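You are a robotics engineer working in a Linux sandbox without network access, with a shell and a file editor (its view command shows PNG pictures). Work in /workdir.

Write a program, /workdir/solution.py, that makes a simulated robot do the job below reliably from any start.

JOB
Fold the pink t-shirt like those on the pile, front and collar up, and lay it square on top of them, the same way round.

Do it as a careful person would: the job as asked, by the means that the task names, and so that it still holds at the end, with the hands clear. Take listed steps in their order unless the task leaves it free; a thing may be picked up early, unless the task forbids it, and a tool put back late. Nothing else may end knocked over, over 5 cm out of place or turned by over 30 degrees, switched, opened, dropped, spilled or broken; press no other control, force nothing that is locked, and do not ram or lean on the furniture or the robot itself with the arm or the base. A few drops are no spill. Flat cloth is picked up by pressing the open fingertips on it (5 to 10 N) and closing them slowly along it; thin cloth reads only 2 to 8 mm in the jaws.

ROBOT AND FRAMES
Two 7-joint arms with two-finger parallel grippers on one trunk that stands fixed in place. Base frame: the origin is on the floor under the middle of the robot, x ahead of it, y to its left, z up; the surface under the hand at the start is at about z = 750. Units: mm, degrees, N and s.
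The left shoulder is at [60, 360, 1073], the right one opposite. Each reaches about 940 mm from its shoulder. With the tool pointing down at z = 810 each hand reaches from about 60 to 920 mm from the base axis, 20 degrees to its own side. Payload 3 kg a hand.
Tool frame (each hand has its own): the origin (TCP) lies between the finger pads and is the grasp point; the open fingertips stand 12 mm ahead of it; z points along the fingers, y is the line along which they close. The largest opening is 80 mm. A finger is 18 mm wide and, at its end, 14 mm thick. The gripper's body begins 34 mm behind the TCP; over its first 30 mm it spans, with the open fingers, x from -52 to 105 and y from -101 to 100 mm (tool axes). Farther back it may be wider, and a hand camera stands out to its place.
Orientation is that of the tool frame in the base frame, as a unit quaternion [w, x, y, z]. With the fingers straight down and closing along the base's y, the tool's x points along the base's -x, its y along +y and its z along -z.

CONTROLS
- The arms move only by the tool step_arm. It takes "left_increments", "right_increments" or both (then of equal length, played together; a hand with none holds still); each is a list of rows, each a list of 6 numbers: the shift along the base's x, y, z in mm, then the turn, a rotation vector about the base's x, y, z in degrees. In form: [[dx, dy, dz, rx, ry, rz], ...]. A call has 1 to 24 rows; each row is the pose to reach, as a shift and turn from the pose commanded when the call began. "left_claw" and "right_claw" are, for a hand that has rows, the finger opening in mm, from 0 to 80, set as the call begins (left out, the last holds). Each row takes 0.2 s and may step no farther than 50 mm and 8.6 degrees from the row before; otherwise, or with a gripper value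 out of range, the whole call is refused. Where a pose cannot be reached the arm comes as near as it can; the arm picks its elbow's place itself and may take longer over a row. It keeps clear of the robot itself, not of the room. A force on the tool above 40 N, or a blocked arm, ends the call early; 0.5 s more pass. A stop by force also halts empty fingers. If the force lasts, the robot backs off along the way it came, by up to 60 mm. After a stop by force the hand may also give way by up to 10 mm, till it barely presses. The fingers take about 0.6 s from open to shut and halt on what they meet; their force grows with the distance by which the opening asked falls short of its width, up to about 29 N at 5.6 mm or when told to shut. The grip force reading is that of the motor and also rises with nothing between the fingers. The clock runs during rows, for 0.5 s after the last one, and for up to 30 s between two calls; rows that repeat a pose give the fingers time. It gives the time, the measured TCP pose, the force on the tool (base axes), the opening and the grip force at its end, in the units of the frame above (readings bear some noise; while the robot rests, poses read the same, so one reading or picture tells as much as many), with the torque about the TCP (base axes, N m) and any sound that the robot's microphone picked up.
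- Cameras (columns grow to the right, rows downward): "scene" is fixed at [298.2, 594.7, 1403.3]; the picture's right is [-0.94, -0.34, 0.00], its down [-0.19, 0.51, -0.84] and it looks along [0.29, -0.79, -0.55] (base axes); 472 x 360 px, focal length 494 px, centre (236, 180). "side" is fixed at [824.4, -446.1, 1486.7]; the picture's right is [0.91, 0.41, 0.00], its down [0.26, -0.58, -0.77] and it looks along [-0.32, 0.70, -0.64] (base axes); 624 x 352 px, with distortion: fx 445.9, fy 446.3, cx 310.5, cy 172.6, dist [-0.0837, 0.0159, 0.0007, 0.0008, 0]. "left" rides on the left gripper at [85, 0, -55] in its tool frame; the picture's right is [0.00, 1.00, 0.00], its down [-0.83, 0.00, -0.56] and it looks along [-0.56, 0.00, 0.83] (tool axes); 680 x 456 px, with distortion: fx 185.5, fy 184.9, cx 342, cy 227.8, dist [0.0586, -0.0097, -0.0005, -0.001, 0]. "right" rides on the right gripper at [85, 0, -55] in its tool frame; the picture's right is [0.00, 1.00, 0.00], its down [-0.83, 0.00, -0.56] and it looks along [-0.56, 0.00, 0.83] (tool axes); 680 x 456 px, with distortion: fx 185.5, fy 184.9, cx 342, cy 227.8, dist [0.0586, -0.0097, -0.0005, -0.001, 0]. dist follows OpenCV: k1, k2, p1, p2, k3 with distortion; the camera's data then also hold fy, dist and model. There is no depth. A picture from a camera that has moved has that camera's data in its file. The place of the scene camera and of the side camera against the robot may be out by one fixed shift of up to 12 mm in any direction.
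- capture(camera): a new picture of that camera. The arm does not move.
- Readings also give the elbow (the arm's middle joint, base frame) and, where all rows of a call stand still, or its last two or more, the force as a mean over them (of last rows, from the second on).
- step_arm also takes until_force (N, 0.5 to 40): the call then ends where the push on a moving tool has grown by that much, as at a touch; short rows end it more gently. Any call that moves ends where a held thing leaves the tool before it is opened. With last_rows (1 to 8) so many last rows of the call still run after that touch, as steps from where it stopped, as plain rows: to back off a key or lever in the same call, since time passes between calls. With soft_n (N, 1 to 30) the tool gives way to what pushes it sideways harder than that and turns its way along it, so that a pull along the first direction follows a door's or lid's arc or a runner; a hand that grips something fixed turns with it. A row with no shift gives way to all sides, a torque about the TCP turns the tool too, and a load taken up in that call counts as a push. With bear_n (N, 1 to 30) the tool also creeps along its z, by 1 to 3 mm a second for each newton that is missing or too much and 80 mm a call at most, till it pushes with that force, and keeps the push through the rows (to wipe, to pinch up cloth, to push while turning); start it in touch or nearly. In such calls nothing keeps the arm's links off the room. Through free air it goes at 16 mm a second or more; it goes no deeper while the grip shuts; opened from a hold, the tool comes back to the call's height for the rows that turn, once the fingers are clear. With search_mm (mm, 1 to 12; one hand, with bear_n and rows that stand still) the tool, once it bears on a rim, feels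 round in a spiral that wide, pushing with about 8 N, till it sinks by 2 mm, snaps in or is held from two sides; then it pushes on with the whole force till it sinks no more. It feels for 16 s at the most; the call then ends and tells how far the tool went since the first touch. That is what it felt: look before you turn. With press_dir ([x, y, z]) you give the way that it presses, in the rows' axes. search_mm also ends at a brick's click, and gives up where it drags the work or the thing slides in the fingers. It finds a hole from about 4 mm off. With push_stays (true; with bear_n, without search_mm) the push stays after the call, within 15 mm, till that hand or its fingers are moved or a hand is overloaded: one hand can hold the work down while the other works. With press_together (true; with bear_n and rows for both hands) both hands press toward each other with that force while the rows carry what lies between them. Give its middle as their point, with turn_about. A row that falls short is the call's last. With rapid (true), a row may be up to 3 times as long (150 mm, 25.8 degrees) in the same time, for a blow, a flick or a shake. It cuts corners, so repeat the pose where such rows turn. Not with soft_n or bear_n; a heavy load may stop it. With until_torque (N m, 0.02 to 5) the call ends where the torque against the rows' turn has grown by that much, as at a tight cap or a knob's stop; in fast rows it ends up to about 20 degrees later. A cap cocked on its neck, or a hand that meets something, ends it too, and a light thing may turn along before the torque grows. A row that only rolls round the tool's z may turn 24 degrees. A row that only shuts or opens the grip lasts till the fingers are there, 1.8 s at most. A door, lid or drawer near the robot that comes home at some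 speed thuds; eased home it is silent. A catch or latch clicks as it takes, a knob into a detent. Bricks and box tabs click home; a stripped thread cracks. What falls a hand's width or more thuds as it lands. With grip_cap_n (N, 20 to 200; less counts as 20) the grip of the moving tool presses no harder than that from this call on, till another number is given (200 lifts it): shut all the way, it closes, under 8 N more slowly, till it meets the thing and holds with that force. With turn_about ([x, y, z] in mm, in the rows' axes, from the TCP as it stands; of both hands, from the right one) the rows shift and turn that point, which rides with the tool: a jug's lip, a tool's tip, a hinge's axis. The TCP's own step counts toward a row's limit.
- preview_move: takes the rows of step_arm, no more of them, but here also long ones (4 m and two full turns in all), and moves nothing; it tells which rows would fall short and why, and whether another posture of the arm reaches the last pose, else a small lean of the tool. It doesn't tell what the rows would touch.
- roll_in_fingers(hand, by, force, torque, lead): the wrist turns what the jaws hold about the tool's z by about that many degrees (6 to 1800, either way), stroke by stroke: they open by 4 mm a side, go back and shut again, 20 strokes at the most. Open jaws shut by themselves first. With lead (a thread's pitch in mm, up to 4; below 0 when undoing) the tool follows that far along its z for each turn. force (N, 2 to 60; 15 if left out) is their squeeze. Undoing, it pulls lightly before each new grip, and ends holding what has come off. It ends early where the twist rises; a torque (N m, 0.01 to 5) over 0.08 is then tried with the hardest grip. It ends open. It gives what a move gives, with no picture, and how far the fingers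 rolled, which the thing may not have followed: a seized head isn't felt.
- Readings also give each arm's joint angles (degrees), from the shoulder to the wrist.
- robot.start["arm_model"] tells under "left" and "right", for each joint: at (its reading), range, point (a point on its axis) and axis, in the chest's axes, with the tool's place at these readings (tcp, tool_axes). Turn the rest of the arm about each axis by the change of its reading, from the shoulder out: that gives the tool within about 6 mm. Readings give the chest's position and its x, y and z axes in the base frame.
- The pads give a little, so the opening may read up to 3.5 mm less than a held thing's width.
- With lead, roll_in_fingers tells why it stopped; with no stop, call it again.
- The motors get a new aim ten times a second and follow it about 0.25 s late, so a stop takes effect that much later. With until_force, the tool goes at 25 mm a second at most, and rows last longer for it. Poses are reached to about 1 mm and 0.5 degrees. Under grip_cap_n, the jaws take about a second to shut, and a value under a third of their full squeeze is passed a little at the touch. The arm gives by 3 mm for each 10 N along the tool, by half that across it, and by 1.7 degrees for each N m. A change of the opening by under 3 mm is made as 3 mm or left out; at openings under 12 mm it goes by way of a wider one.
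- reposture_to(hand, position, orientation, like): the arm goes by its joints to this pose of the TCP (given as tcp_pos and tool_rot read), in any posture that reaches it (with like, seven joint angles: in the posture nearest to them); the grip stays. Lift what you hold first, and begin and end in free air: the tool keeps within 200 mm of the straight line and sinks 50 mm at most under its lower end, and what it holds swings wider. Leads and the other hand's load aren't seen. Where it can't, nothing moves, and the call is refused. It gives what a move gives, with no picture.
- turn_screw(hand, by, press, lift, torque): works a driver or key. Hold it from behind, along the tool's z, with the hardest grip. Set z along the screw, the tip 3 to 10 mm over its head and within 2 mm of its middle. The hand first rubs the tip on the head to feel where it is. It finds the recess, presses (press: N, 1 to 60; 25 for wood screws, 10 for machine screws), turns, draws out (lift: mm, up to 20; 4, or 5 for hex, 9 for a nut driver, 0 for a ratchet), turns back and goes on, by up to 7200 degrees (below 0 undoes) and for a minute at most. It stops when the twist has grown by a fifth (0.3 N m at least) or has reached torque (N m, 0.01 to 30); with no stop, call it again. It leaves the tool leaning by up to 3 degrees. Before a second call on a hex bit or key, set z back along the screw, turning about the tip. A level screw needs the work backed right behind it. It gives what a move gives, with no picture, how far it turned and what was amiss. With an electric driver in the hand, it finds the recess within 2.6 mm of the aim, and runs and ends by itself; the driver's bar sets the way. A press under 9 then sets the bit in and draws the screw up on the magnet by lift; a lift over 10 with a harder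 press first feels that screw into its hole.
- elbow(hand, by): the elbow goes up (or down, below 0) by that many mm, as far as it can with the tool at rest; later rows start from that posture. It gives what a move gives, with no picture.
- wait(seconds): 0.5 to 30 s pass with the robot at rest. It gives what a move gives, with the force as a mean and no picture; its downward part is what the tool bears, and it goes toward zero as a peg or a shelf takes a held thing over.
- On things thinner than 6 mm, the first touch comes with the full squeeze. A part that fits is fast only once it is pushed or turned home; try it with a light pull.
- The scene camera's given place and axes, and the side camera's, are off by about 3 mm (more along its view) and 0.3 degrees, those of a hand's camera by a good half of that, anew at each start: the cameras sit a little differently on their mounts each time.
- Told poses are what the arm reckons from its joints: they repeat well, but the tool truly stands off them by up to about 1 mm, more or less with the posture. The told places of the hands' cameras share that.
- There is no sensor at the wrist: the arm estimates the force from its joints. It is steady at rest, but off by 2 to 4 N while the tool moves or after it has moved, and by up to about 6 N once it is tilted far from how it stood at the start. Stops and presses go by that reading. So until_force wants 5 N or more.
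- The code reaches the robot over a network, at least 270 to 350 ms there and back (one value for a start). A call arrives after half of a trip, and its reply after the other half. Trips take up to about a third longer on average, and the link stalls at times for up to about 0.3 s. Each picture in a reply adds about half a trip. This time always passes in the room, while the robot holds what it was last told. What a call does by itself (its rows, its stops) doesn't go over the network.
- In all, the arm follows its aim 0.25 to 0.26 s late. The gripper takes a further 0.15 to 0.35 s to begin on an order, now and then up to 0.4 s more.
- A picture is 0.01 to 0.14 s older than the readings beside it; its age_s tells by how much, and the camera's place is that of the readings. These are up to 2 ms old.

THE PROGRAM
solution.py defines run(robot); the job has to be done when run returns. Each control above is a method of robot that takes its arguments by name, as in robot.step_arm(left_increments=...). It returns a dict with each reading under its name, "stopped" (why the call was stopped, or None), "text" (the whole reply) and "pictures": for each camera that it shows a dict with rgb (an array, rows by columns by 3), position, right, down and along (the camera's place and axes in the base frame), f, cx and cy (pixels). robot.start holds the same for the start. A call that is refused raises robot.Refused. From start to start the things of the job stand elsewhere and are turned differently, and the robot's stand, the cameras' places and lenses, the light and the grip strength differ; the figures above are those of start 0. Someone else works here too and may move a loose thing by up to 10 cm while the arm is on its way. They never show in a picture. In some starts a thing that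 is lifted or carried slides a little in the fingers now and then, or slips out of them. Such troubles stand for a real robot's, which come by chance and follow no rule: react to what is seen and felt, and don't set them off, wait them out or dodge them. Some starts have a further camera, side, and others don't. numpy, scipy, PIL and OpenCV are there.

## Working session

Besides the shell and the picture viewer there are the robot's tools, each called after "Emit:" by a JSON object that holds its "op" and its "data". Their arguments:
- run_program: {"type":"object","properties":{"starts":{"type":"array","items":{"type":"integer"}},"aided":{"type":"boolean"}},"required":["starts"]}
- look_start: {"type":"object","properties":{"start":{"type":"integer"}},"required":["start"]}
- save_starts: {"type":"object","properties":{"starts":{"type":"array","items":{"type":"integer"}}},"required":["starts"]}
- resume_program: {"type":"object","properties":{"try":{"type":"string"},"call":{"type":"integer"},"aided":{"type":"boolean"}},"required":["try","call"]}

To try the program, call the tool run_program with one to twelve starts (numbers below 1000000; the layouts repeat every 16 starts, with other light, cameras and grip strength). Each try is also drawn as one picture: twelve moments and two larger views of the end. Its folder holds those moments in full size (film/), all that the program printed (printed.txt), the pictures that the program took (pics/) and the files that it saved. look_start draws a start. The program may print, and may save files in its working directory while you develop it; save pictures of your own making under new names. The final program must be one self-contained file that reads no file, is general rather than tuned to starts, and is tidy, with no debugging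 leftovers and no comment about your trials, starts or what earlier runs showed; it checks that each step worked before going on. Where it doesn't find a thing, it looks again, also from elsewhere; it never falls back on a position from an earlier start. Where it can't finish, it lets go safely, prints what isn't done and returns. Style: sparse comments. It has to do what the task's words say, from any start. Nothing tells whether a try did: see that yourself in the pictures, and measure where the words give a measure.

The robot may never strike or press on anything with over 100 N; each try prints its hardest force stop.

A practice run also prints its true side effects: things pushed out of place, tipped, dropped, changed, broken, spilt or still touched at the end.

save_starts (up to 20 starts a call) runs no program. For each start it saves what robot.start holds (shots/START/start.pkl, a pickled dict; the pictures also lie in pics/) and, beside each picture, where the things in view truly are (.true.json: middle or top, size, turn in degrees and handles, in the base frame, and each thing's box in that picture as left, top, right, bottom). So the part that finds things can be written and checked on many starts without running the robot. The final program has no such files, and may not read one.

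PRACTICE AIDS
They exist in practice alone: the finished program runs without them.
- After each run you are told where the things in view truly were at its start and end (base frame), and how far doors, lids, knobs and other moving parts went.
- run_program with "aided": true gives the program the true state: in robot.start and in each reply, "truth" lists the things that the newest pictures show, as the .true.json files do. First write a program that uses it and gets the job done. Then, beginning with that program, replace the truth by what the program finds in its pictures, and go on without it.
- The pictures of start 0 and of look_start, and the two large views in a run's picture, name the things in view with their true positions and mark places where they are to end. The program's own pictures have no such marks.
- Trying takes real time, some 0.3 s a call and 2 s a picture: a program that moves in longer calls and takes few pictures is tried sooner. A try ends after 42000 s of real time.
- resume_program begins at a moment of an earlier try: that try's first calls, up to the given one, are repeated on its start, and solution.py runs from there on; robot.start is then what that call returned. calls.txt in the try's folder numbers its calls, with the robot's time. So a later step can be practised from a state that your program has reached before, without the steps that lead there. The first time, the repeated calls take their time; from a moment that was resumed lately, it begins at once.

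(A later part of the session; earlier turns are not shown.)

```bash
cd /workdir && cat src/core.py
```

```text
"""Spread a crumpled t-shirt, fold it and stack it on the pile of folded ones."""
import re

import cv2
import numpy as np
from scipy import ndimage, optimize
from scipy.spatial.transform import Rotation

LEFT, RIGHT = HANDS = ("left", "right")
OTHER = {LEFT: RIGHT, RIGHT: LEFT}
SIDE = {LEFT: 1.0, RIGHT: -1.0}
SHOULDER = {LEFT: np.array([60.0, 360.0, 1073.0]), RIGHT: np.array([60.0, -360.0, 1073.0])}
TABLE_Z = 750.0
FINGERTIP = 12.0
NEAREST = 290.0
PINCH_REACH, LOW_REACH, HIGH_REACH = 835.0, 865.0, 900.0
DOWN = np.diag([-1.0, 1.0, -1.0])

SOFTNESS = 14.0

CELL = 2.0
GRID_X = np.arange(100.0, 1250.0, CELL)
GRID_Y = np.arange(-1000.0, 850.0, CELL)


class Trouble(Exception):
    """The job cannot go on."""


class Mishap(Exception):
    """A step failed and can be made good."""


# ---------------------------------------------------------------- geometry

def unit(v):
    v = np.asarray(v, float)
    return v / max(np.linalg.norm(v), 1e-9)


def heading(v):
    return np.degrees(np.arctan2(v[1], v[0]))


def direction(angle):
    return np.array([np.cos(np.radians(angle)), np.sin(np.radians(angle))])


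def normal(v):
    return np.array([-v[1], v[0]])


def wrap(angle, period=360.0):
    return (angle + period / 2) % period - period / 2


def turned(points, angle):
    d = direction(angle)
    return np.asarray(points, float) @ np.array([d, normal(d)])


def at(xy, height):
    return np.array([xy[0], xy[1], TABLE_Z + height])


def rotation(vector):
    return Rotation.from_rotvec(vector).as_matrix()


def tool(yaw, tilt=0.0):
    """Fingers down, camera behind them as seen along yaw; tilt swings them ahead."""
    return Rotation.from_euler("ZY", [yaw, -tilt], degrees=True).as_matrix() @ DOWN


def bearing(hand, xy):
    return heading(np.asarray(xy)[:2] - SHOULDER[hand][:2])


def radius(hand, xy):
    return np.linalg.norm(np.asarray(xy)[..., :2] - SHOULDER[hand][:2], axis=-1)


def slack(hand, pos, rot):
    """How far the wrist is from the limit of the stretched arm."""
    arm = pos - 207.0 * rot[:, 2] - SHOULDER[hand]
    along = arm @ rot[:, 2]
    across = np.linalg.norm(arm - along * rot[:, 2])
    return 719.0 - np.hypot(along, across - 88.0)


def air_pose(hand, xy, height, yaw, tilt=0.0):
    """Fingertips at the given height; leans outward as the reach demands, and rises if the lean needs room."""
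    axis = np.append(-normal(direction(bearing(hand, xy))), 0.0)
    for lean in np.arange(0.0, min(75.0, 38.0 + 0.5 * height), 2.0):
        rot = rotation(axis * np.radians(lean)) @ tool(yaw, tilt)
        pos = at(xy, max(height, 2.0 * (lean - 19.0))) - FINGERTIP * rot[:, 2]
        if slack(hand, pos, rot) > 12:
            break
    return pos, rot


def press_pose(hand, xy, height, yaw, tilt=0.0):
    """Level fingertips at the given height; strays from the tilt, then from the yaw, as the reach demands."""
    natural = bearing(hand, xy)
    for swerve in range(0, 91, 10):
        turn = yaw + np.clip(wrap(natural - yaw, 180.0), -swerve, swerve)
        for slant in sorted(range(-32, 21, 4), key=lambda t: abs(t - tilt)):
            rot = tool(turn, slant)
            pos = at(xy, height + 7.0 * abs(np.sin(np.radians(slant)))) - FINGERTIP * rot[:, 2]
            if slack(hand, pos, rot) > 7:
                return pos, rot
    return air_pose(hand, xy, height, yaw)


def twist(hand, xy, yaw):
    """How far the last joint stands from the middle of its range."""
    return abs(yaw - bearing(hand, xy) + SIDE[hand] * 45.0)


def unwound(hand, pos, rot):
    """The yaw of a pose, counted so that it stays within the last joint's range."""
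    middle = bearing(hand, pos) - SIDE[hand] * 45.0
    return middle + wrap(heading(rot[:, 1]) - 90.0 - middle)


def easy_yaw(hand, xy, ridge, swing=0.0, goal=None, facing=None):
    """A yaw that pinches up a ridge of this heading and leaves room for a swing on the way to the goal."""
    def strain(yaw):
        worst = max(twist(hand, xy, yaw), twist(hand, xy if goal is None else goal, yaw + swing))
        liked = bearing(hand, xy) / 2 if facing is None else heading(facing - xy)
        return worst + 5 * max(worst - 140, 0) - (25 if facing is None else 90) * np.cos(np.radians(yaw + swing / 2 - liked))

    return min(wrap(ridge, 180.0) + np.array([-180.0, 0.0, 180.0]), key=strain)


def reach_margin(hand, xy, limit):
    r = radius(hand, xy)
    return np.minimum(limit - r, r - NEAREST)


def pair_margin(left, right, limit):
    """How well both hands can be at these places at once: their reach, and how far they are from crossing."""
    rays = [(left + right) / 2 - SHOULDER[hand][:2] for hand in HANDS]
    ahead = sum(ray / np.linalg.norm(ray, axis=-1, keepdims=True).clip(min=1) for ray in rays)
    apart = left - right
    abreast = (ahead[..., 0] * apart[..., 1] - ahead[..., 1] * apart[..., 0]) / np.linalg.norm(ahead, axis=-1).clip(min=0.1)
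    return np.min([reach_margin(LEFT, left, limit), reach_margin(RIGHT, right, limit), 0.8 * (abreast - 55.0)], axis=0)


# ---------------------------------------------------------------- pictures

def project(pic, points):
    d = points - pic["position"]
    depth = d @ pic["along"]
    ahead = depth > 1.0
    depth = np.where(ahead, depth, 1.0)
    x, y = d @ pic["right"] / depth, d @ pic["down"] / depth
    r2 = x * x + y * y
    if "dist" in pic:
        k1, k2, p1, p2, k3 = pic["dist"]
        gain = 1 + r2 * (k1 + r2 * (k2 + r2 * k3))
        x, y = (x * gain + 2 * p1 * x * y + p2 * (r2 + 2 * x * x),
                y * gain + p1 * (r2 + 2 * y * y) + 2 * p2 * x * y)
    ahead &= r2 < 5.5
    u = np.where(ahead, pic["cx"] + pic["f"] * x, -99.0)
    v = np.where(ahead, pic["cy"] + pic.get("fy", pic["f"]) * y, -99.0)
    return u.astype(np.float32), v.astype(np.float32)


def cells(xy):
    return (np.asarray(xy, float) - [GRID_X[0], GRID_Y[0]]) / CELL


def places(mask):
    return np.argwhere(mask) * CELL + [GRID_X[0], GRID_Y[0]]


def sample(grid, xy, outside=0.0):
    index = np.moveaxis(cells(xy), -1, 0)
    return ndimage.map_coordinates(grid, index.reshape(2, -1), order=1, cval=outside,
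                                   output=float).reshape(index.shape[1:])


def drawn(polygon):
    mask = np.zeros((len(GRID_X), len(GRID_Y)), np.uint8)
    cv2.fillPoly(mask, [np.round(cells(polygon)[:, ::-1] * 16).astype(np.int32)], 1, shift=4)
    return mask > 0


def disc(radius):
    size = 2 * int(round(radius / CELL)) + 1
    return cv2.getStructuringElement(cv2.MORPH_ELLIPSE, (size, size))


def opened(mask, radius):
    return cv2.morphologyEx(mask.astype(np.uint8), cv2.MORPH_OPEN, disc(radius)) > 0


def closed(mask, radius):
    return cv2.morphologyEx(mask.astype(np.uint8), cv2.MORPH_CLOSE, disc(radius)) > 0


def grown(mask, radius):
    return cv2.dilate(mask.astype(np.uint8), disc(radius)) > 0


def depth_inside(mask):
    """Signed distance to the mask's outline in mm, positive inside."""
    inner = cv2.distanceTransform(mask.astype(np.uint8), cv2.DIST_L2, 5)
    outer = cv2.distanceTransform((~mask).astype(np.uint8), cv2.DIST_L2, 5)
    return np.where(mask, inner - 0.5, 0.5 - outer) * CELL


def biggest(mask, within=None):
    count, labels = cv2.connectedComponents(mask.astype(np.uint8))
    sizes = np.bincount(labels[mask if within is None else mask & within], minlength=count)
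    if count < 2 or sizes[1:].max() == 0:
        return np.zeros_like(mask)
    return labels == 1 + np.argmax(sizes[1:])


def outline(mask):
    contours, _ = cv2.findContours(mask.astype(np.uint8), cv2.RETR_EXTERNAL, cv2.CHAIN_APPROX_NONE)
    return max(contours, key=len)[:, 0, ::-1] * CELL + [GRID_X[0], GRID_Y[0]]


def area(mask):
    return mask.sum() * CELL ** 2


class View:
    """A picture of a hand camera, laid onto a level plane and sorted by colour."""

    def __init__(self, pic, height=4.0):
        self.pic = pic
        step = 4
        x, y = np.meshgrid(GRID_X[0] + CELL * (np.arange(0, len(GRID_X) + step, step) + (step - 1) / 2),
                           GRID_Y[0] + CELL * (np.arange(0, len(GRID_Y) + step, step) + (step - 1) / 2),
                           indexing="ij")
        coarse = project(pic, np.dstack([x, y, np.full(x.shape, TABLE_Z + height)]))
        u, v = (cv2.resize(m, None, fx=step, fy=step)[:len(GRID_X), :len(GRID_Y)] for m in coarse)
        rows, columns = pic["rgb"].shape[:2]
        solid = cv2.erode((coarse[0] > -90).astype(np.uint8), np.ones((3, 3), np.uint8))
        solid = cv2.resize(solid, None, fx=step, fy=step, interpolation=cv2.INTER_NEAREST)
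        self.seen = ((u > 1) & (u < columns - 2) & (v > 1) & (v < 0.8 * rows)
                     & (solid[:len(GRID_X), :len(GRID_Y)] > 0))
        smooth = cv2.GaussianBlur(pic["rgb"].astype(np.float32), (0, 0), 0.6)
        self.rgb = cv2.remap(smooth, u, v, cv2.INTER_LINEAR)
        log = np.log(self.rgb + 4.0)
        red, blue = log[..., 0] - log[..., 1], log[..., 2] - log[..., 1]
        woody = self.seen & (red > 0.16) & (red < 0.42) & (blue < -0.24)
        if woody.sum() > 2000:
            red, blue = red + 0.25 - np.median(red[woody]), blue - 0.36 - np.median(blue[woody])
        self.red, self.blue, self.light = red, blue, log.mean(axis=2)
        self.wood = self.seen & (red > 0.15) & (red < 0.5) & (blue < -0.17)
        self.pink = self.seen & (red > 0.24) & (blue >= -0.17) & (self.rgb[..., 0] > 25)
        self.teal = self.seen & (red < -0.11) & (np.abs(blue) < 0.2) & (self.rgb[..., 1] > 35)


# ---------------------------------------------------------------- arms

class Arms:
    def __init__(self, robot):
        self.robot = robot
        self.last = robot.start
        self.pose = {hand: self.measured(hand) for hand in HANDS}

    def measured(self, hand):
        w, x, y, z = self.last[hand + "_tool_rot"]
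        return np.array(self.last[hand + "_tcp_pos"], float), Rotation.from_quat([x, y, z, w]).as_matrix()

    def pos(self, hand):
        return self.pose[hand][0].copy()

    def yaw(self, hand):
        return unwound(hand, *self.pose[hand])

    def gap(self, hand):
        return self.last[hand + "_finger_gap"]

    def force(self, hand):
        return np.array(self.last[hand + "_force"], float)

    def shifted(self, hand, shift):
        return self.pose[hand][0] + shift, self.pose[hand][1]

    def rows(self, legs, stride):
        """A leg is {hand: pose}, with an own stride in mm if paired with one, or a number of rows to wait."""
        now, rows = dict(self.pose), []
        for leg in legs:
            if isinstance(leg, int):
                rows += [now] * leg
                continue
            leg, step = leg if isinstance(leg, tuple) else (leg, stride)
            goal = {**now, **leg}
            shift = {h: goal[h][0] - now[h][0] for h in HANDS}
            spin = {h: np.radians([0, 0, unwound(h, *goal[h]) - unwound(h, *now[h])]) for h in HANDS}
            tip = {h: Rotation.from_matrix(goal[h][1] @ (rotation(spin[h]) @ now[h][1]).T).as_rotvec() for h in HANDS}
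            swing = np.radians(8.2 if stride <= 50 else 20.0)
            count = int(np.ceil(max(max(np.linalg.norm(shift[h]) / step, np.linalg.norm(abs(spin[h]) + abs(tip[h])) / swing, 1)
                                    for h in HANDS)))
            for share in np.arange(1, count + 1) / count:
                rows.append({h: (now[h][0] + share * shift[h], rotation(share * tip[h]) @ rotation(share * spin[h]) @ now[h][1])
                             for h in HANDS})
            now = goal
        return rows

    def increments(self, rows, hands):
        call = {}
        for hand in hands:
            pos, rot = self.pose[hand]
            call[hand + "_increments"] = [
                [*map(float, row[hand][0] - pos),
                 *map(float, Rotation.from_matrix(row[hand][1] @ rot.T).as_rotvec(degrees=True))]
                for row in rows]
        return call

    def move(self, legs, jaws=None, stride=48.0, **options):
        """Play the legs; returns why the move ended early, or None."""
        jaws = jaws or {}
        hands = set(jaws)
        for leg in legs:
            if not isinstance(leg, int):
                hands |= set(leg[0] if isinstance(leg, tuple) else leg)
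        if stride > 50:
            options["rapid"] = True
        rows = self.rows(legs, stride)
        for first in range(0, len(rows), 24):
            part = rows[first:first + 24]
            claws = {hand + "_claw": float(jaws[hand]) for hand in jaws if first == 0}
            self.last = self.robot.step_arm(**self.increments(part, hands), **claws, **options)
            astray = False
            for hand in hands:
                measured = self.measured(hand)
                off = np.linalg.norm(measured[0] - part[-1][hand][0]) > 14
                free = off or self.last["stopped"] or "bear_n" in options
                self.pose[hand] = measured if free else part[-1][hand]
                astray |= bool(off)
            if self.last["stopped"] or (astray and "bear_n" not in options):
                return self.last["stopped"] or "an arm fell short"
        return None

    def can(self, legs):
        rows = [self.pose]
        for leg in legs:
            rows.append({**rows[-1], **leg})
        reply = self.robot.preview_move(**self.increments(rows[1:], HANDS))
        return all(float(mm) < 7 for mm in re.findall(r"short by ([\d.]+) mm", reply["text"]))

    def untwist(self, hand):
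        """Bring an elbow that has swung far out of the arm's plane back up."""
        if abs(self.last[hand + "_joint angles"][2]) < 80:
            return
        pos, rot = self.pose[hand]
        x, y, z, w = Rotation.from_matrix(rot).as_quat()
        like = [-bearing(hand, pos), 10.0, 0.0, 100.0, 0.0, 60.0, self.yaw(hand) - bearing(hand, pos)]
        try:
            self.last = self.robot.reposture_to(hand=hand, position=pos.tolist(), orientation=[w, x, y, z],
                                                like=[float(angle) for angle in like])
            self.pose[hand] = self.measured(hand)
        except self.robot.Refused:
            pass

    def picture(self, camera):
        return self.robot.capture(camera=camera)["pictures"][camera]


# ---------------------------------------------------------------- table

class Table:
    """Where the table's top is, and how much of it is free."""

    def __init__(self, views):
        wood = np.any([v.wood for v in views], axis=0)
        pink = np.any([v.pink for v in views], axis=0)
        top = biggest(opened(closed(wood, 4), 14))
        if area(top) < 1e5:
            raise Trouble("the table is not in view")
        self.top = drawn(cv2.convexHull(outline(top).astype(np.float32))[:, 0])
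        shirt = biggest(opened(pink & ~wood & self.top, 10))
        bare = closed(top | (grown(shirt, 30) & self.top), 10)
        self.free = biggest(opened(bare, 90), shirt if shirt.any() else None)
        self.free = grown(self.free, 45) & bare
        self.room = depth_inside(self.free)

    def best_place(self, margins, angles):
        """The spot and angle with the best soft minimum of margins(place), where place maps a point there."""
        spots = np.stack(np.meshgrid(np.arange(250.0, 950.0, 10.0), np.arange(-600.0, 650.0, 10.0)), -1).reshape(-1, 2)
        spots = spots[sample(self.room, spots, -999) > 0]
        best = (-np.inf, None, None)
        for angle in angles:
            listed = np.clip(margins(lambda *xy: spots + turned(xy, angle)), -900, 900)
            score = -SOFTNESS * np.log(np.exp(-listed / SOFTNESS).sum(axis=0))
            i = np.argmax(score)
            if score[i] > best[0]:
                best = (score[i], spots[i], angle)
        return best

    def space(self, xy, needed=0.0):
        return sample(self.room, xy, -999) - needed
```

```bash
cd /workdir && cat src/shirt.py
```

```text
# ---------------------------------------------------------------- shirt

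# Half the outline of a spread t-shirt: x runs from the hem to the collar, y to the side.
HEM, ARMPIT, CUFF, SLEEVE, SHOULDER_SEAM, COLLAR, NAPE = HALF_OUTLINE = np.array(
    [(-205, 157), (53, 157), (21, 208), (95, 245), (162, 152), (200, 54), (189, 25)], float)
BEND = 8.0


def mirrored(point, side):
    return np.asarray(point, float) * [1.0, side]


def along_polygon(polygon, count):
    ring = np.vstack([polygon, polygon[:1]])
    way = np.append(0.0, np.cumsum(np.linalg.norm(np.diff(ring, axis=0), axis=1)))
    stops = np.linspace(0.0, way[-1], count, endpoint=False)
    return np.column_stack([np.interp(stops, way, ring[:, 0]), np.interp(stops, way, ring[:, 1])])


class Shirt:
    """The outline of a t-shirt that lies open, or with one crease, matched to what is seen."""

    ANCHOR = np.array([GRID_X.mean(), GRID_Y.mean()])
    POLYGON = np.vstack([HALF_OUTLINE, mirrored(HALF_OUTLINE[::-1], -1)])
    DEPTH = depth_inside(drawn(POLYGON + ANCHOR))
    RIM = along_polygon(POLYGON, 90)
    BODY = places(DEPTH > 0)[::37] - ANCHOR
    NO_CREASE = (0.0, 400.0)
    PLAY = np.array([np.inf, np.inf, np.inf, 0.14, 0.14, np.inf, np.inf])

    def __init__(self, mask, guess=None):
        self.see(mask)
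        self.samples = along_polygon(self.edge, 110)
        fits = [self.refine(start) for start in ([guess] if guess is not None else self.search())]
        self.error, values = min(fits, key=lambda fit: fit[0] + 0.8 * (fit[1][6] < 400))
        self.values = values
        self.centre, self.angle, self.scale, self.crease = values[:2], values[2], values[3:5], values[5:]
        self.flat = self.crease[1] > 150 and np.all(self.beyond(np.array([HEM, mirrored(HEM, -1), COLLAR])) < 12)

    def see(self, mask):
        self.mask, self.edge, self.depth = mask, outline(mask), depth_inside(mask)

    @classmethod
    def inside(cls, points, crease):
        n = direction(crease[0])
        gap = crease[1] - points @ n
        layers = [sample(cls.DEPTH, p + cls.ANCHOR, -200) for p in (points, points + (2 * gap + BEND)[..., None] * n)]
        return np.minimum(np.maximum(*layers), gap)

    @staticmethod
    def creased(points, crease):
        n = direction(crease[0])
        over = np.clip(points @ n - crease[1], 0.0, None)
        return points - (over + np.clip(over - BEND, 0.0, None))[..., None] * n

    def search(self):
        middle, size, samples = places(self.mask).mean(axis=0), area(self.mask), self.samples[::2]
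        angles = np.arange(0.0, 360.0, 10.0)
        turns = np.array([turned(samples - middle, -angle) for angle in angles])
        found = []
        for crease in [self.NO_CREASE] + [(a, d) for a in range(0, 360, 15) for d in range(5, 200, 27)]:
            points = self.creased(self.BODY, crease)
            single = (points == self.BODY).all(axis=1) | (sample(self.DEPTH, points + self.ANCHOR) < 0)
            if crease != self.NO_CREASE and abs(single.sum() * 37 * CELL ** 2 / size - 1) > 0.2:
                continue
            centre = points[single].mean(axis=0)
            errors = np.abs(self.inside(turns + centre, crease)).clip(max=40).mean(axis=1)
            angle = angles[np.argmin(errors)]
            found.append((errors.min(), np.array([*(middle - turned(centre, angle)), angle, 1.0, 1.0, *crease])))
        return [found[0][1]] + [start for _, start in sorted(found[1:], key=lambda f: f[0])[:7]]

    def refine(self, start):
        free = 5 if start[6] >= 400 else 7

        def misfit(values):
            v = np.append(values, start[free:])
            seen = self.inside(turned(self.samples - v[:2], -v[2]) / v[3:5], v[5:])
            rim = sample(self.depth, v[:2] + turned(self.creased(self.RIM, v[5:]) * v[3:5], v[2]), -200)
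            return np.concatenate([seen, rim.clip(max=0), np.repeat(v[3:5] - 1, 12) * 90])

        fit = optimize.least_squares(misfit, start[:free], loss="soft_l1", f_scale=4.0, max_nfev=25, ftol=1e-3,
                                     x_scale=[5, 5, 1.5, 0.02, 0.02, 2, 5][:free],
                                     bounds=(1 - self.PLAY[:free], 1 + self.PLAY[:free]))
        return np.abs(fit.fun[:-24]).clip(max=40).sum() / len(self.samples), np.append(fit.x, start[free:])

    def beyond(self, points):
        return points @ direction(self.crease[0]) - self.crease[1]

    def place(self, points):
        return self.centre + turned(self.creased(np.asarray(points, float), self.crease) * self.scale, self.angle)

    def exposed(self, point):
        """Whether the point lies on the outline, with no other part over or under it."""
        twin = point - 2 * self.beyond(point) * direction(self.crease[0])
        alone = sample(self.DEPTH, twin + self.ANCHOR, -200) < -12 or abs(self.beyond(point)) < 25
        return alone and abs(sample(self.depth, self.place(point))) < 28

    def tip(self, point):
        """The corner of the seen outline that belongs to this corner of the shirt."""
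        guess = self.place(point)
        gaps = np.linalg.norm(self.edge - guess, axis=1)
        near = self.edge[gaps < gaps.min() + 28]
        scores = near @ unit(guess - self.edge.mean(axis=0))
        return near[scores > scores.max() - 1.5].mean(axis=0)


class Slab:
    """A folded, roughly oblong piece whose length runs near the given heading."""

    def __init__(self, mask, angle):
        core = biggest(opened(mask, 24))
        if not core.any():
            raise Mishap("the folded shirt is not in view")
        middle, _, turn = cv2.minAreaRect(outline(core).astype(np.float32))
        self.angle = angle + wrap(turn - angle, 90.0)
        body = turned(places(core) - middle, -self.angle)
        low, high = np.percentile(body, [2, 98], axis=0)
        self.centre = middle + turned((low + high) / 2, self.angle)
        self.length, self.width = (high - low) / 0.96 + CELL
        self.mask, self.points = mask, turned(places(mask) - self.centre, -self.angle)
        self.overhang = (np.abs(self.points) - [self.length / 2, self.width / 2]).max()
        self.fill = area(mask) / (self.length * self.width)

    def place(self, *xy):
        return self.centre + turned(xy, self.angle)

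    def end(self, sign, across=0.0, span=10.0):
        band = self.points[np.abs(self.points[:, 1] - across) < span]
        return sign * np.percentile(sign * band[:, 0], 99.5) if len(band) else sign * self.length / 2

    def side(self, sign, along, span=14.0):
        band = self.points[np.abs(self.points[:, 0] - along) < span]
        return sign * np.percentile(sign * band[:, 1], 99) if len(band) else sign * self.width / 2


class Pile:
    """The topmost folded shirt: its middle, size and the heading of its collar."""

    HEIGHT = 40.0

    def __init__(self, view):
        mask = biggest(opened(closed(view.teal, 4), 10))
        if not 2.5e4 < area(mask) < 6e4 or (grown(mask, 8) & ~view.seen).any():
            raise Trouble("the pile is not in view")
        middle, size, angle = cv2.minAreaRect(outline(mask).astype(np.float32))
        angle += 90.0 * (size[1] > size[0])
        self.centre, (self.width, self.length) = np.array(middle), sorted(size)
        detail = np.abs(view.light - cv2.GaussianBlur(view.light, (0, 0), 5))
        zone = np.stack(np.meshgrid(np.linspace(-75, -25, 25) + self.length / 2, np.linspace(-55, 55, 45)), -1)
        self.angle = max((angle, angle + 180.0), key=lambda a: sample(detail, self.centre + turned(zone, a)).mean())
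```

```bash
cd /workdir && cat src/job.py
```

```text
# ---------------------------------------------------------------- job

# A grip: distance from the side edge, distance from the end edge, turn of the jaws from square to the crease, opening.
HEM_HOLD = (13.0, 20.0, 0.0, 38.0)
HEM_FOLD = (14.0, 14.0, 0.0, 32.0)
SLEEVE_FOLD = (24.0, 10.0, 0.0, 38.0)
END_FOLD = (17.0, 24.0, 0.0, 40.0)
CARRY = (20.0, 0.0, 54.0)
BOTH_HANDS, HEM_FIRST, SLANT = False, True, 14.0
FOLDED_WIDTH, FOLDED_LENGTH = 180.0, 216.0


class Grip:
    def __init__(self, xy, ridge, opening, tilt=0.0):
        self.xy, self.ridge, self.opening, self.tilt = np.asarray(xy, float), ridge, opening, tilt

    def folded(self, point, inward, bulk):
        """Goal and swing for a fold over the crease through point; the cloth's bulk lies inward and toward bulk."""
        jaw = normal(direction(self.ridge))
        gathered = jaw * np.sign(jaw @ (inward + 0.3 * unit(bulk))) * self.opening / 2
        arm = (point - self.xy - gathered) @ inward
        swing = 2 * wrap(heading(inward) + 90 - self.ridge, 180.0)
        return self.xy + gathered + (2 * arm - 10 - gathered @ inward) * inward, swing * (abs(swing) < 120)


def tip_grip(mask, tip):
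    points = places(mask)
    near = points[np.linalg.norm(points - tip, axis=1) < 45]
    inward = unit((near if len(near) > 10 else points).mean(axis=0) - tip)
    return Grip(tip + 17.0 * inward, heading(inward), 42.0)


def in_turn(goal, now, far_first):
    """Legs to the goal; of two hands one behind the other, each goes while the other is out of its way."""
    if len(goal) == 2:
        apart = now[LEFT][0] - now[RIGHT][0]
        if abs(apart[0]) > apart[1]:
            return [{h: goal[h]} for h in sorted(HANDS, key=lambda h: now[h][0][0], reverse=far_first)]
    return [goal]


def either_way(first, second, limits):
    """The margin of the better way to share two paths between the hands."""
    return np.maximum(*[np.min([pair_margin(l, r, limit) for l, r, limit in zip(left, right, limits)], axis=0)
                        for left, right in ((first, second), (second, first))])


def alone(hand, start, goal):
    return np.minimum(reach_margin(hand, start, PINCH_REACH), reach_margin(hand, goal, LOW_REACH))


class Job:
    def __init__(self, robot):
        self.arms = Arms(robot)
        self.views = [View(robot.start["pictures"][hand]) for hand in HANDS]
        self.table = self.pile = None
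        self.spot = np.array([550.0, 0.0])
        self.tries = 0

    def move(self, *args, **options):
        why = self.arms.move(*args, **options)
        if why:
            raise Mishap(why)

    def holds(self, hand):
        return 0.7 < self.arms.gap(hand) < 28

    def check_hold(self, hands):
        if not all(self.holds(hand) for hand in hands):
            raise Mishap("the cloth slipped out")

    # ---- looking

    def cloth(self, views):
        pink = np.any([v.pink for v in views], axis=0) & ~np.any([v.wood for v in views], axis=0)
        return biggest(closed(opened(pink, 3), 4), grown(self.table.top, 20))

    def look_pose(self, hand, xy, height=400.0):
        out = np.asarray(xy, float) - SHOULDER[hand][:2]
        return air_pose(hand, SHOULDER[hand][:2] + unit(out) * np.clip(np.linalg.norm(out), 430, 740), height, 0.0, -12.0)

    def aside(self, hand, xy):
        return {hand: self.look_pose(hand, xy + [-40, SIDE[hand] * 380])}

    def look(self, centre, before=(), jaws=None):
        self.spot = np.asarray(centre, float)
        goal = {h: self.look_pose(h, self.spot + [15, SIDE[h] * 180]) for h in HANDS}
        self.move([*before, *in_turn(goal, self.arms.pose, True)], jaws, 130)
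        for hand in HANDS:
            self.arms.untwist(hand)
        self.views = [View(self.arms.picture(hand)) for hand in HANDS]
        return self.cloth(self.views)

    def let_go(self, centre, hands=HANDS, opening=46):
        rise = {h: self.arms.shifted(h, [0, 0, 70]) for h in hands}
        return self.look(centre, [1, (rise, 35)], dict.fromkeys(hands, opening))

    def survey(self):
        views = list(self.views)
        self.table = Table(views)
        mask = self.cloth(views)
        self.look(places(mask if area(mask) > 5000 else self.table.free).mean(axis=0))
        self.table = Table(views + self.views)
        return self.cloth(self.views)

    def front_up(self, mask):
        prints = np.any([v.seen & (v.red > 0.85) for v in self.views], axis=0)
        return area(opened(closed(prints & mask, 6), 6)) > 1300

    def find_pile(self, near=None):
        if near is None:
            teal = biggest(opened(np.any([v.teal for v in self.views], axis=0) & grown(self.table.top, 60), 10))
            near = places(teal).mean(axis=0) if teal.any() else self.spot + [0, -400]
        hand = min(HANDS, key=lambda h: radius(h, near))
        self.move([{hand: self.look_pose(hand, near + [40, 0], 330)}], stride=130)
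        self.pile = Pile(View(self.arms.picture(hand), Pile.HEIGHT))

    # ---- pinching

    def press(self, grips, yaws, top, others=None):
        def leg(height):
            return {h: press_pose(h, g.xy, height, yaws[h], g.tilt) for h, g in grips.items()}

        down = leg(top - 3)
        above = [{h: (pos + [0, 0, rise], rot) for h, (pos, rot) in down.items()} for rise in (100, 32, 10)]
        self.move([*in_turn({**above[0], **(others or {})}, {**down, **(others or {})}, False),
                   (above[1], 70), (above[2], 25), (down, 11)],
                  {h: g.opening for h, g in grips.items()}, 130)
        for step in (2.5, 3.5, 5.0, 6.0, 6.0):
            push = {h: self.arms.force(h)[2] for h in grips}
            rise = {h: -step if f < 3.5 else (f - 9) / 3.3 if f > 15 else 0.0 for h, f in push.items()}
            if not any(rise.values()):
                break
            self.move([{h: self.arms.shifted(h, [0, 0, rise[h]]) for h in grips}])

    def pinch(self, grips, yaws=None, top=3.0, others=None, inward=None):
        yaws = yaws or {h: easy_yaw(h, g.xy, g.ridge) for h, g in grips.items()}
        for _ in range(2):
            self.press(grips, yaws, top, others)
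            self.move([1], dict.fromkeys(grips, 0))
            grips = {h: Grip(g.xy + (0 if inward is None else 6 * inward), g.ridge, g.opening + 8, g.tilt)
                     for h, g in grips.items() if not self.holds(h)}
            if not grips:
                return
        raise Mishap("the fingers closed on nothing")

    # ---- spreading

    def pick_up(self, mask):
        hand = min(HANDS, key=lambda h: radius(h, places(mask).mean(axis=0)))
        depth = np.minimum(depth_inside(mask), self.table.room + 15)
        points = places(depth > min(35.0, 0.7 * depth.max()))
        scores = points @ direction(SIDE[hand] * 90 + 70 * self.tries) + 4 * reach_margin(hand, points, 790).clip(max=0)
        self.tries += 1
        grip = Grip(points[np.argmax(scores)], 0.0, 50.0)
        self.pinch({hand: grip}, top=15.0 if area(mask) < 5e4 else 7.0, others=self.aside(OTHER[hand], grip.xy))
        return hand

    def take_lowest_point(self, holder):
        """Hang the shirt from one hand, trail it out on the table and pinch its end with the other."""
        taker, arms, space = OTHER[holder], self.arms, self.table.space
        _, spot, angle = self.table.best_place(lambda place: [
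            reach_margin(holder, place(0, 0), 860), reach_margin(holder, place(470, 0), LOW_REACH),
            pair_margin(*[place(150, 0), place(470, 0)][::-1 if holder == LEFT else 1], PINCH_REACH),
            reach_margin(taker, place(0, 0), 800), radius(taker, place(0, 0)) - 350, radius(holder, place(470, 0)) - 350,
            space(place(0, 0), 60), space(place(200, 0), 100), space(place(470, 0), -70)],
            SIDE[holder] * 90 + np.arange(-45, 46, 15))
        way, yaw = direction(angle), arms.yaw(holder)
        rise = {holder: arms.shifted(holder, [0, 0, 110])}
        if arms.pos(taker)[2] < TABLE_Z + 250:
            rise[taker] = arms.shifted(taker, [0, 0, 60])
        self.move([int(self.holds(taker)), (rise, 60),
                   {holder: air_pose(holder, spot, 560, yaw), taker: self.look_pose(taker, spot - 340 * way, 380)}, 3,
                   ({holder: air_pose(holder, spot + 235 * way, 345, yaw)}, 70),
                   ({holder: air_pose(holder, spot + 470 * way, 130, yaw),
                     taker: self.look_pose(taker, spot + 70 * way + [30, 0], 290)}, 75)], {taker: 60}, 120)
        self.check_hold([holder])
        self.spot = spot + 200 * way
        mask = self.cloth([View(arms.picture(taker))])
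        points = places(mask & (self.table.room > 0))
        if len(points) < 500:
            raise Mishap("the trailing end is not in view")
        reach = points @ way
        self.pinch({taker: tip_grip(mask, points[reach < reach.min() + 2].mean(axis=0))}, inward=way)

    def open_out(self, holder, regrips):
        for _ in range(regrips):
            self.take_lowest_point(holder)
            holder = OTHER[holder]
        return self.stretch_and_lay()

    def stretch_and_lay(self):
        """Pull the shirt taut between the hands and draw it out on the table."""
        arms, space = self.arms, self.table.space
        _, spot, angle = self.table.best_place(lambda place: [
            pair_margin(place(0, 250), place(0, -250), LOW_REACH), pair_margin(place(-350, 250), place(-350, -250), 930) - 40,
            pair_margin(place(-290, 160), place(-290, -160), PINCH_REACH), space(place(0, 250), 10), space(place(0, -250), 10),
            space(place(-300, 170), 15), space(place(-300, -170), 15)], range(-50, 51, 10))

        def abreast(ahead, span, height):
            return {h: air_pose(h, spot + turned((ahead, SIDE[h] * span / 2), angle), height, angle - SIDE[h] * 80)
                    for h in HANDS}

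        span = min(np.linalg.norm(arms.pos(LEFT) - arms.pos(RIGHT)), 430)
        rise = {h: arms.shifted(h, [0, 0, 60]) for h in HANDS}
        self.move([(rise, 60), abreast(-350, span, 390)], stride=85)
        self.check_hold(HANDS)
        arms.move([(abreast(-350, min(span + 230, 560), 390), 5)], until_force=5.5)
        self.check_hold(HANDS)
        span = np.linalg.norm(arms.pos(LEFT) - arms.pos(RIGHT)) - 14
        self.move([abreast(-20, span, 50), abreast(0, span - 14, 16)], stride=58)
        return self.let_go(spot + turned((-150, 0), angle))

    def folding_margins(self, place):
        margins = [self.table.space(place(*mirrored(point, side)), 5)
                   for point in (HEM, CUFF, SLEEVE, SHOULDER_SEAM, COLLAR) for side in (1, -1)]
        limits = (PINCH_REACH, LOW_REACH)
        for side in (1, -1):
            paths = [place(85, side * 222), place(85, 0)], [place(-190, side * 143), place(-190, side * 60)]
            if BOTH_HANDS:
                margins.append(either_way(*paths, limits))
            else:
                margins += [np.maximum(*[alone(hand, *path) for hand in HANDS]) for path in paths]
        margins.append(np.maximum(*[either_way(*[[place(end * 180, y), place(-end * 135, y)] for y in (72, -72)],
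                                               (PINCH_REACH - 30, LOW_REACH)) for end in (1, -1)]))
        return margins

    def lay_by_hem(self, shirt, corners):
        """Lift the shirt by its hem corners and lay it out face down."""
        arms, (from_side, from_end, turn, opening) = self.arms, HEM_HOLD
        across = unit(corners[LEFT] - corners[RIGHT])
        away = np.sign(normal(across) @ (corners[LEFT] - shirt.edge.mean(axis=0)))
        inward, flip = -away * normal(across), self.front_up(shirt.mask)
        grips = {h: Grip(corners[h] - SIDE[h] * from_side * across + from_end * inward,
                         heading(across) + SIDE[h] * away * turn, opening) for h in HANDS}
        swing = {h: -2 * SIDE[h] * away * turn * flip for h in HANDS}
        side = -away if flip else away
        _, centre, angle = self.table.best_place(lambda place: self.folding_margins(place) + [
            pair_margin(place(-178, side * 145), place(-178, -side * 145), LOW_REACH),
            pair_margin(place(235, side * 145), place(235, -side * 145), HIGH_REACH) + 15],
            np.arange(-80, 81, 5) + (0 if side > 0 else 180))
        swing = {h: swing[h] + wrap(angle + side * 90 - heading(across)) for h in HANDS}
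        yaws = {h: easy_yaw(h, g.xy, g.ridge, swing[h], centre, grips[OTHER[h]].xy) for h, g in grips.items()}
        self.pinch(grips, yaws, inward=inward)
        span = np.linalg.norm(grips[LEFT].xy - grips[RIGHT].xy) - opening * np.sin(np.radians(turn)) + 4
        yaws = {h: yaws[h] + swing[h] for h in HANDS}

        def abreast(along, height):
            return {h: air_pose(h, centre + turned((along, SIDE[h] * side * span / 2), angle), height, yaws[h])
                    for h in HANDS}

        start = next((x for x in range(265, 150, -10) if all(slack(h, *p) > 5 for h, p in abreast(x, 420).items())), 150)
        rise = {h: arms.shifted(h, [*(30 * inward), 70]) for h in HANDS}
        self.move([(rise, 45), abreast(start, 420), 2], stride=80)
        self.check_hold(HANDS)
        self.move([abreast(50, 220), abreast(-150, 30), (abreast(-178, 12), 25)], stride=58)
        return self.let_go(centre)

    def reachable(self, shirt, point, limit=PINCH_REACH + 15):
        """A pair of the shirt's corners by the hand that takes each, if both lie free and within reach."""
        points = [mirrored(point, side) for side in (1, -1)]
        if not all(shirt.exposed(p) for p in points):
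            return None
        tips = [shirt.tip(p) for p in points]
        left, right = max((tips, tips[::-1]), key=lambda pair: pair_margin(*pair, limit))
        if pair_margin(left, right, limit) < -5 or min(self.table.space(left), self.table.space(right)) < -8:
            return None
        return {LEFT: left, RIGHT: right}

    def spread(self, shirt):
        """One step toward a shirt that lies open and face down."""
        hem, sleeves = (self.reachable(shirt, point) if shirt.error < 10 else None for point in (HEM, SLEEVE))
        if hem and 255 < np.linalg.norm(hem[LEFT] - hem[RIGHT]) < 345:
            return self.lay_by_hem(shirt, hem)
        if sleeves:
            self.pinch({h: tip_grip(shirt.mask, sleeves[h]) for h in HANDS})
            return self.stretch_and_lay()
        return self.open_out(self.pick_up(shirt.mask), 2)

    def ready(self, shirt):
        if not shirt.flat or shirt.error > 6.5 or self.front_up(shirt.mask):
            return False
        return min(self.folding_margins(lambda *xy: shirt.centre + turned(xy, shirt.angle))) > -30

    # ---- folding

    def fold(self, folds, top, arch, centre):
        """Carry one or two gripped corners over to their goals; a fold is a grip, a goal and the jaws' swing."""
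        plans = []
        for hands in ([HANDS, HANDS[::-1]] if len(folds) == 2 else [[LEFT], [RIGHT]]):
            grips, goals, yaws, paths = {}, {}, {}, {}
            for hand, (grip, goal, swing), (other, _, _) in zip(hands, folds, folds[::-1]):
                grips[hand], goals[hand] = grip, goal
                yaws[hand] = easy_yaw(hand, grip.xy, grip.ridge, swing, goal, None if other is grip else other.xy)
                pressed = press_pose(hand, grip.xy, top, yaws[hand], grip.tilt)[1]
                yaw = unwound(hand, grip.xy, pressed)
                crest = 14 + arch * np.linalg.norm(goal - grip.xy) / 2
                paths[hand] = [air_pose(hand, grip.xy + (goal - grip.xy) * (1 - np.cos(np.pi * s)) / 2,
                                        top + s * (top + 6) + crest * np.sin(np.pi * s) ** 0.7,
                                        yaw + s * (yaws[hand] + swing - yaw), grip.tilt)
                               for s in np.arange(0.125, 1.01, 0.125).clip(max=0.9999)]
            margin = alone(hand, grip.xy, goal) if other is grip else min(
                pair_margin(grips[LEFT].xy, grips[RIGHT].xy, PINCH_REACH), pair_margin(goals[LEFT], goals[RIGHT], LOW_REACH))
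            plans.append((margin, grips, yaws, [{h: paths[h][i] for h in hands} for i in range(8)]))
        _, grips, yaws, legs = max(plans, key=lambda plan: plan[0])
        idle = {h: self.look_pose(h, centre + [-60, SIDE[h] * 400]) for h in HANDS if h not in grips}
        self.pinch(grips, yaws, top, idle, unit(folds[0][1] - folds[0][0].xy))
        self.move(legs)
        self.check_hold(grips)
        return self.let_go(centre, list(grips), 40)

    def side_fold(self, shirt, side, offset, corner, slant=0.0):
        along = direction(shirt.angle)
        inward = -side * normal(along)
        toward, (from_side, from_end, turn, opening) = (1, HEM_FOLD) if corner is HEM else (-1, SLEEVE_FOLD)
        within = from_side * inward + toward * from_end * along
        grip = Grip(shirt.tip(mirrored(corner, side)) + within, shirt.angle - side * toward * turn, opening)
        home = Grip(shirt.home[corner is HEM, side] + within, grip.ridge, opening)
        point = shirt.centre - offset * inward + HEM[0] * shirt.scale[0] * along
        return (grip, *home.folded(point, turned(inward, side * slant), toward * along))

    def fold_side(self, shirt, side, offset):
        if BOTH_HANDS:
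            steps = [[(HEM,), (SLEEVE,)]]
        else:
            steps = [[(HEM, SLANT)], [(SLEEVE,)]] if HEM_FIRST else [[(SLEEVE,)], [(HEM,)]]
        for step in steps:
            shirt.see(self.fold([self.side_fold(shirt, side, offset, *part) for part in step], 3.0, 0.5, shirt.centre))

    def fold_sides(self, shirt):
        shirt.home = {(corner is HEM, side): shirt.tip(mirrored(corner, side)) for corner in (HEM, SLEEVE) for side in (1, -1)}
        first = min((1, -1), key=lambda side: radius(LEFT, shirt.place(mirrored(SLEEVE, side))))
        self.fold_side(shirt, first, FOLDED_WIDTH / 2)
        self.fold_side(shirt, -first, FOLDED_WIDTH / 2)
        return Slab(shirt.mask, shirt.angle)

    def fold_half(self, strip):
        """Returns the packet, its length running from the crease to the collar, and whether it lies face up."""
        from_side, from_end, _, opening = END_FOLD
        crease = strip.end(1, span=70) - FOLDED_LENGTH
        options = []
        for end in (-1, 1):
            grips = []
            for side in (1, -1):
                across = strip.side(side, end * (strip.length / 2 - 45)) - side * from_side
                grips.append(Grip(strip.place(strip.end(end, across) - end * from_end, across), strip.angle + 90, opening, 16.0))
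            paths = [[g.xy, g.xy - end * 320 * direction(strip.angle)] for g in grips]
            options.append((min(either_way(*paths, (PINCH_REACH - 30, LOW_REACH)), 5) - end, end, grips))
        _, end, grips = max(options, key=lambda option: option[0])
        inward = -end * direction(strip.angle)
        folds = [(g, *g.folded(strip.place(crease, 0), inward, strip.centre - g.xy)) for g in grips]
        mask = self.fold(folds, 7.0, 0.33, strip.place(crease - end * 100, 0))
        return Slab(mask, heading(inward)), end > 0

    # ---- stacking

    def stack(self, packet, face_up):
        """Lift the packet by its crease and draw it onto the pile, collar first."""
        arms, pile, (from_end, turn, opening) = self.arms, self.pile, CARRY
        ahead, way = direction(packet.angle), direction(pile.angle)
        grip = Grip(packet.place(packet.end(-1) + from_end, 0), packet.angle + 90 + turn, opening)
        goal = pile.centre + (22 - packet.length / 2) * way
        hand = min(HANDS, key=lambda h: max(radius(h, goal), radius(h, grip.xy)))
        veer = wrap(pile.angle - packet.angle + (0 if face_up else 180))

        def strain(plan):
            yaw, swing = plan
            return abs(swing) / 20 + max(twist(hand, grip.xy, yaw), twist(hand, goal, yaw + swing))

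        yaw, swing = min(((wrap(grip.ridge, 180.0) + a, veer + b) for a in (-180, 0, 180) for b in (-360, 0, 360)), key=strain)
        self.pinch({hand: grip}, {hand: yaw}, 9.0, self.aside(OTHER[hand], grip.xy), ahead)
        hang = packet.length - 25
        top = Pile.HEIGHT + hang + 20
        start, end = grip.xy + 0.7 * hang * ahead, goal + (hang + 30) * way
        self.move([({hand: air_pose(hand, grip.xy + 15 * ahead, 50, yaw)}, 25), ({hand: air_pose(hand, start, top + 20, yaw)}, 45)]
                  + [({hand: air_pose(hand, start + s * (end - start), top + 20, yaw + s * swing)}, 45)
                     for s in np.arange(1, 11) / 10] + [3], stride=60)
        self.check_hold([hand])
        self.move([{hand: air_pose(hand, end, top, yaw + swing)},
                   {hand: air_pose(hand, goal + 20 * way, Pile.HEIGHT + 30, yaw + swing)},
                   ({hand: air_pose(hand, goal, Pile.HEIGHT + 14, yaw + swing)}, 15)], stride=36)
        self.move([1, ({hand: arms.shifted(hand, [0, 0, 70])}, 35), {hand: self.look_pose(hand, pile.centre + [40, 0], 330)}],
                  {hand: 50}, 130)
        return Slab(self.cloth([View(arms.picture(hand), Pile.HEIGHT + 10)]), pile.angle)

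    # ---- the whole

    def recover(self):
        arms = self.arms
        holders = [h for h in HANDS if self.holds(h) and arms.pos(h)[2] > TABLE_Z + 100]
        if holders:
            return self.open_out(holders[0], 1)
        return self.let_go(self.spot)

    def work(self):
        mask = self.survey()
        self.find_pile()
        for _ in range(16):
            try:
                if mask is None:
                    mask = self.recover()
                if area(mask) < 8000:
                    raise Trouble("the shirt is not in view")
                shirt = Shirt(mask)
                if not self.ready(shirt):
                    mask = self.spread(shirt)
                    continue
                packet, face_up = self.fold_half(self.fold_sides(shirt))
                self.find_pile(self.pile.centre)
                return self.stack(packet, face_up)
            except Mishap as mishap:
                self.note(mishap)
                mask = None
        raise Trouble("the shirt would not fold")

    def note(self, mishap):
        print("Starting again:", mishap)


def run(robot):
    try:
        Job(robot).work()
    except Trouble as trouble:
        print("Not done:", trouble)
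```

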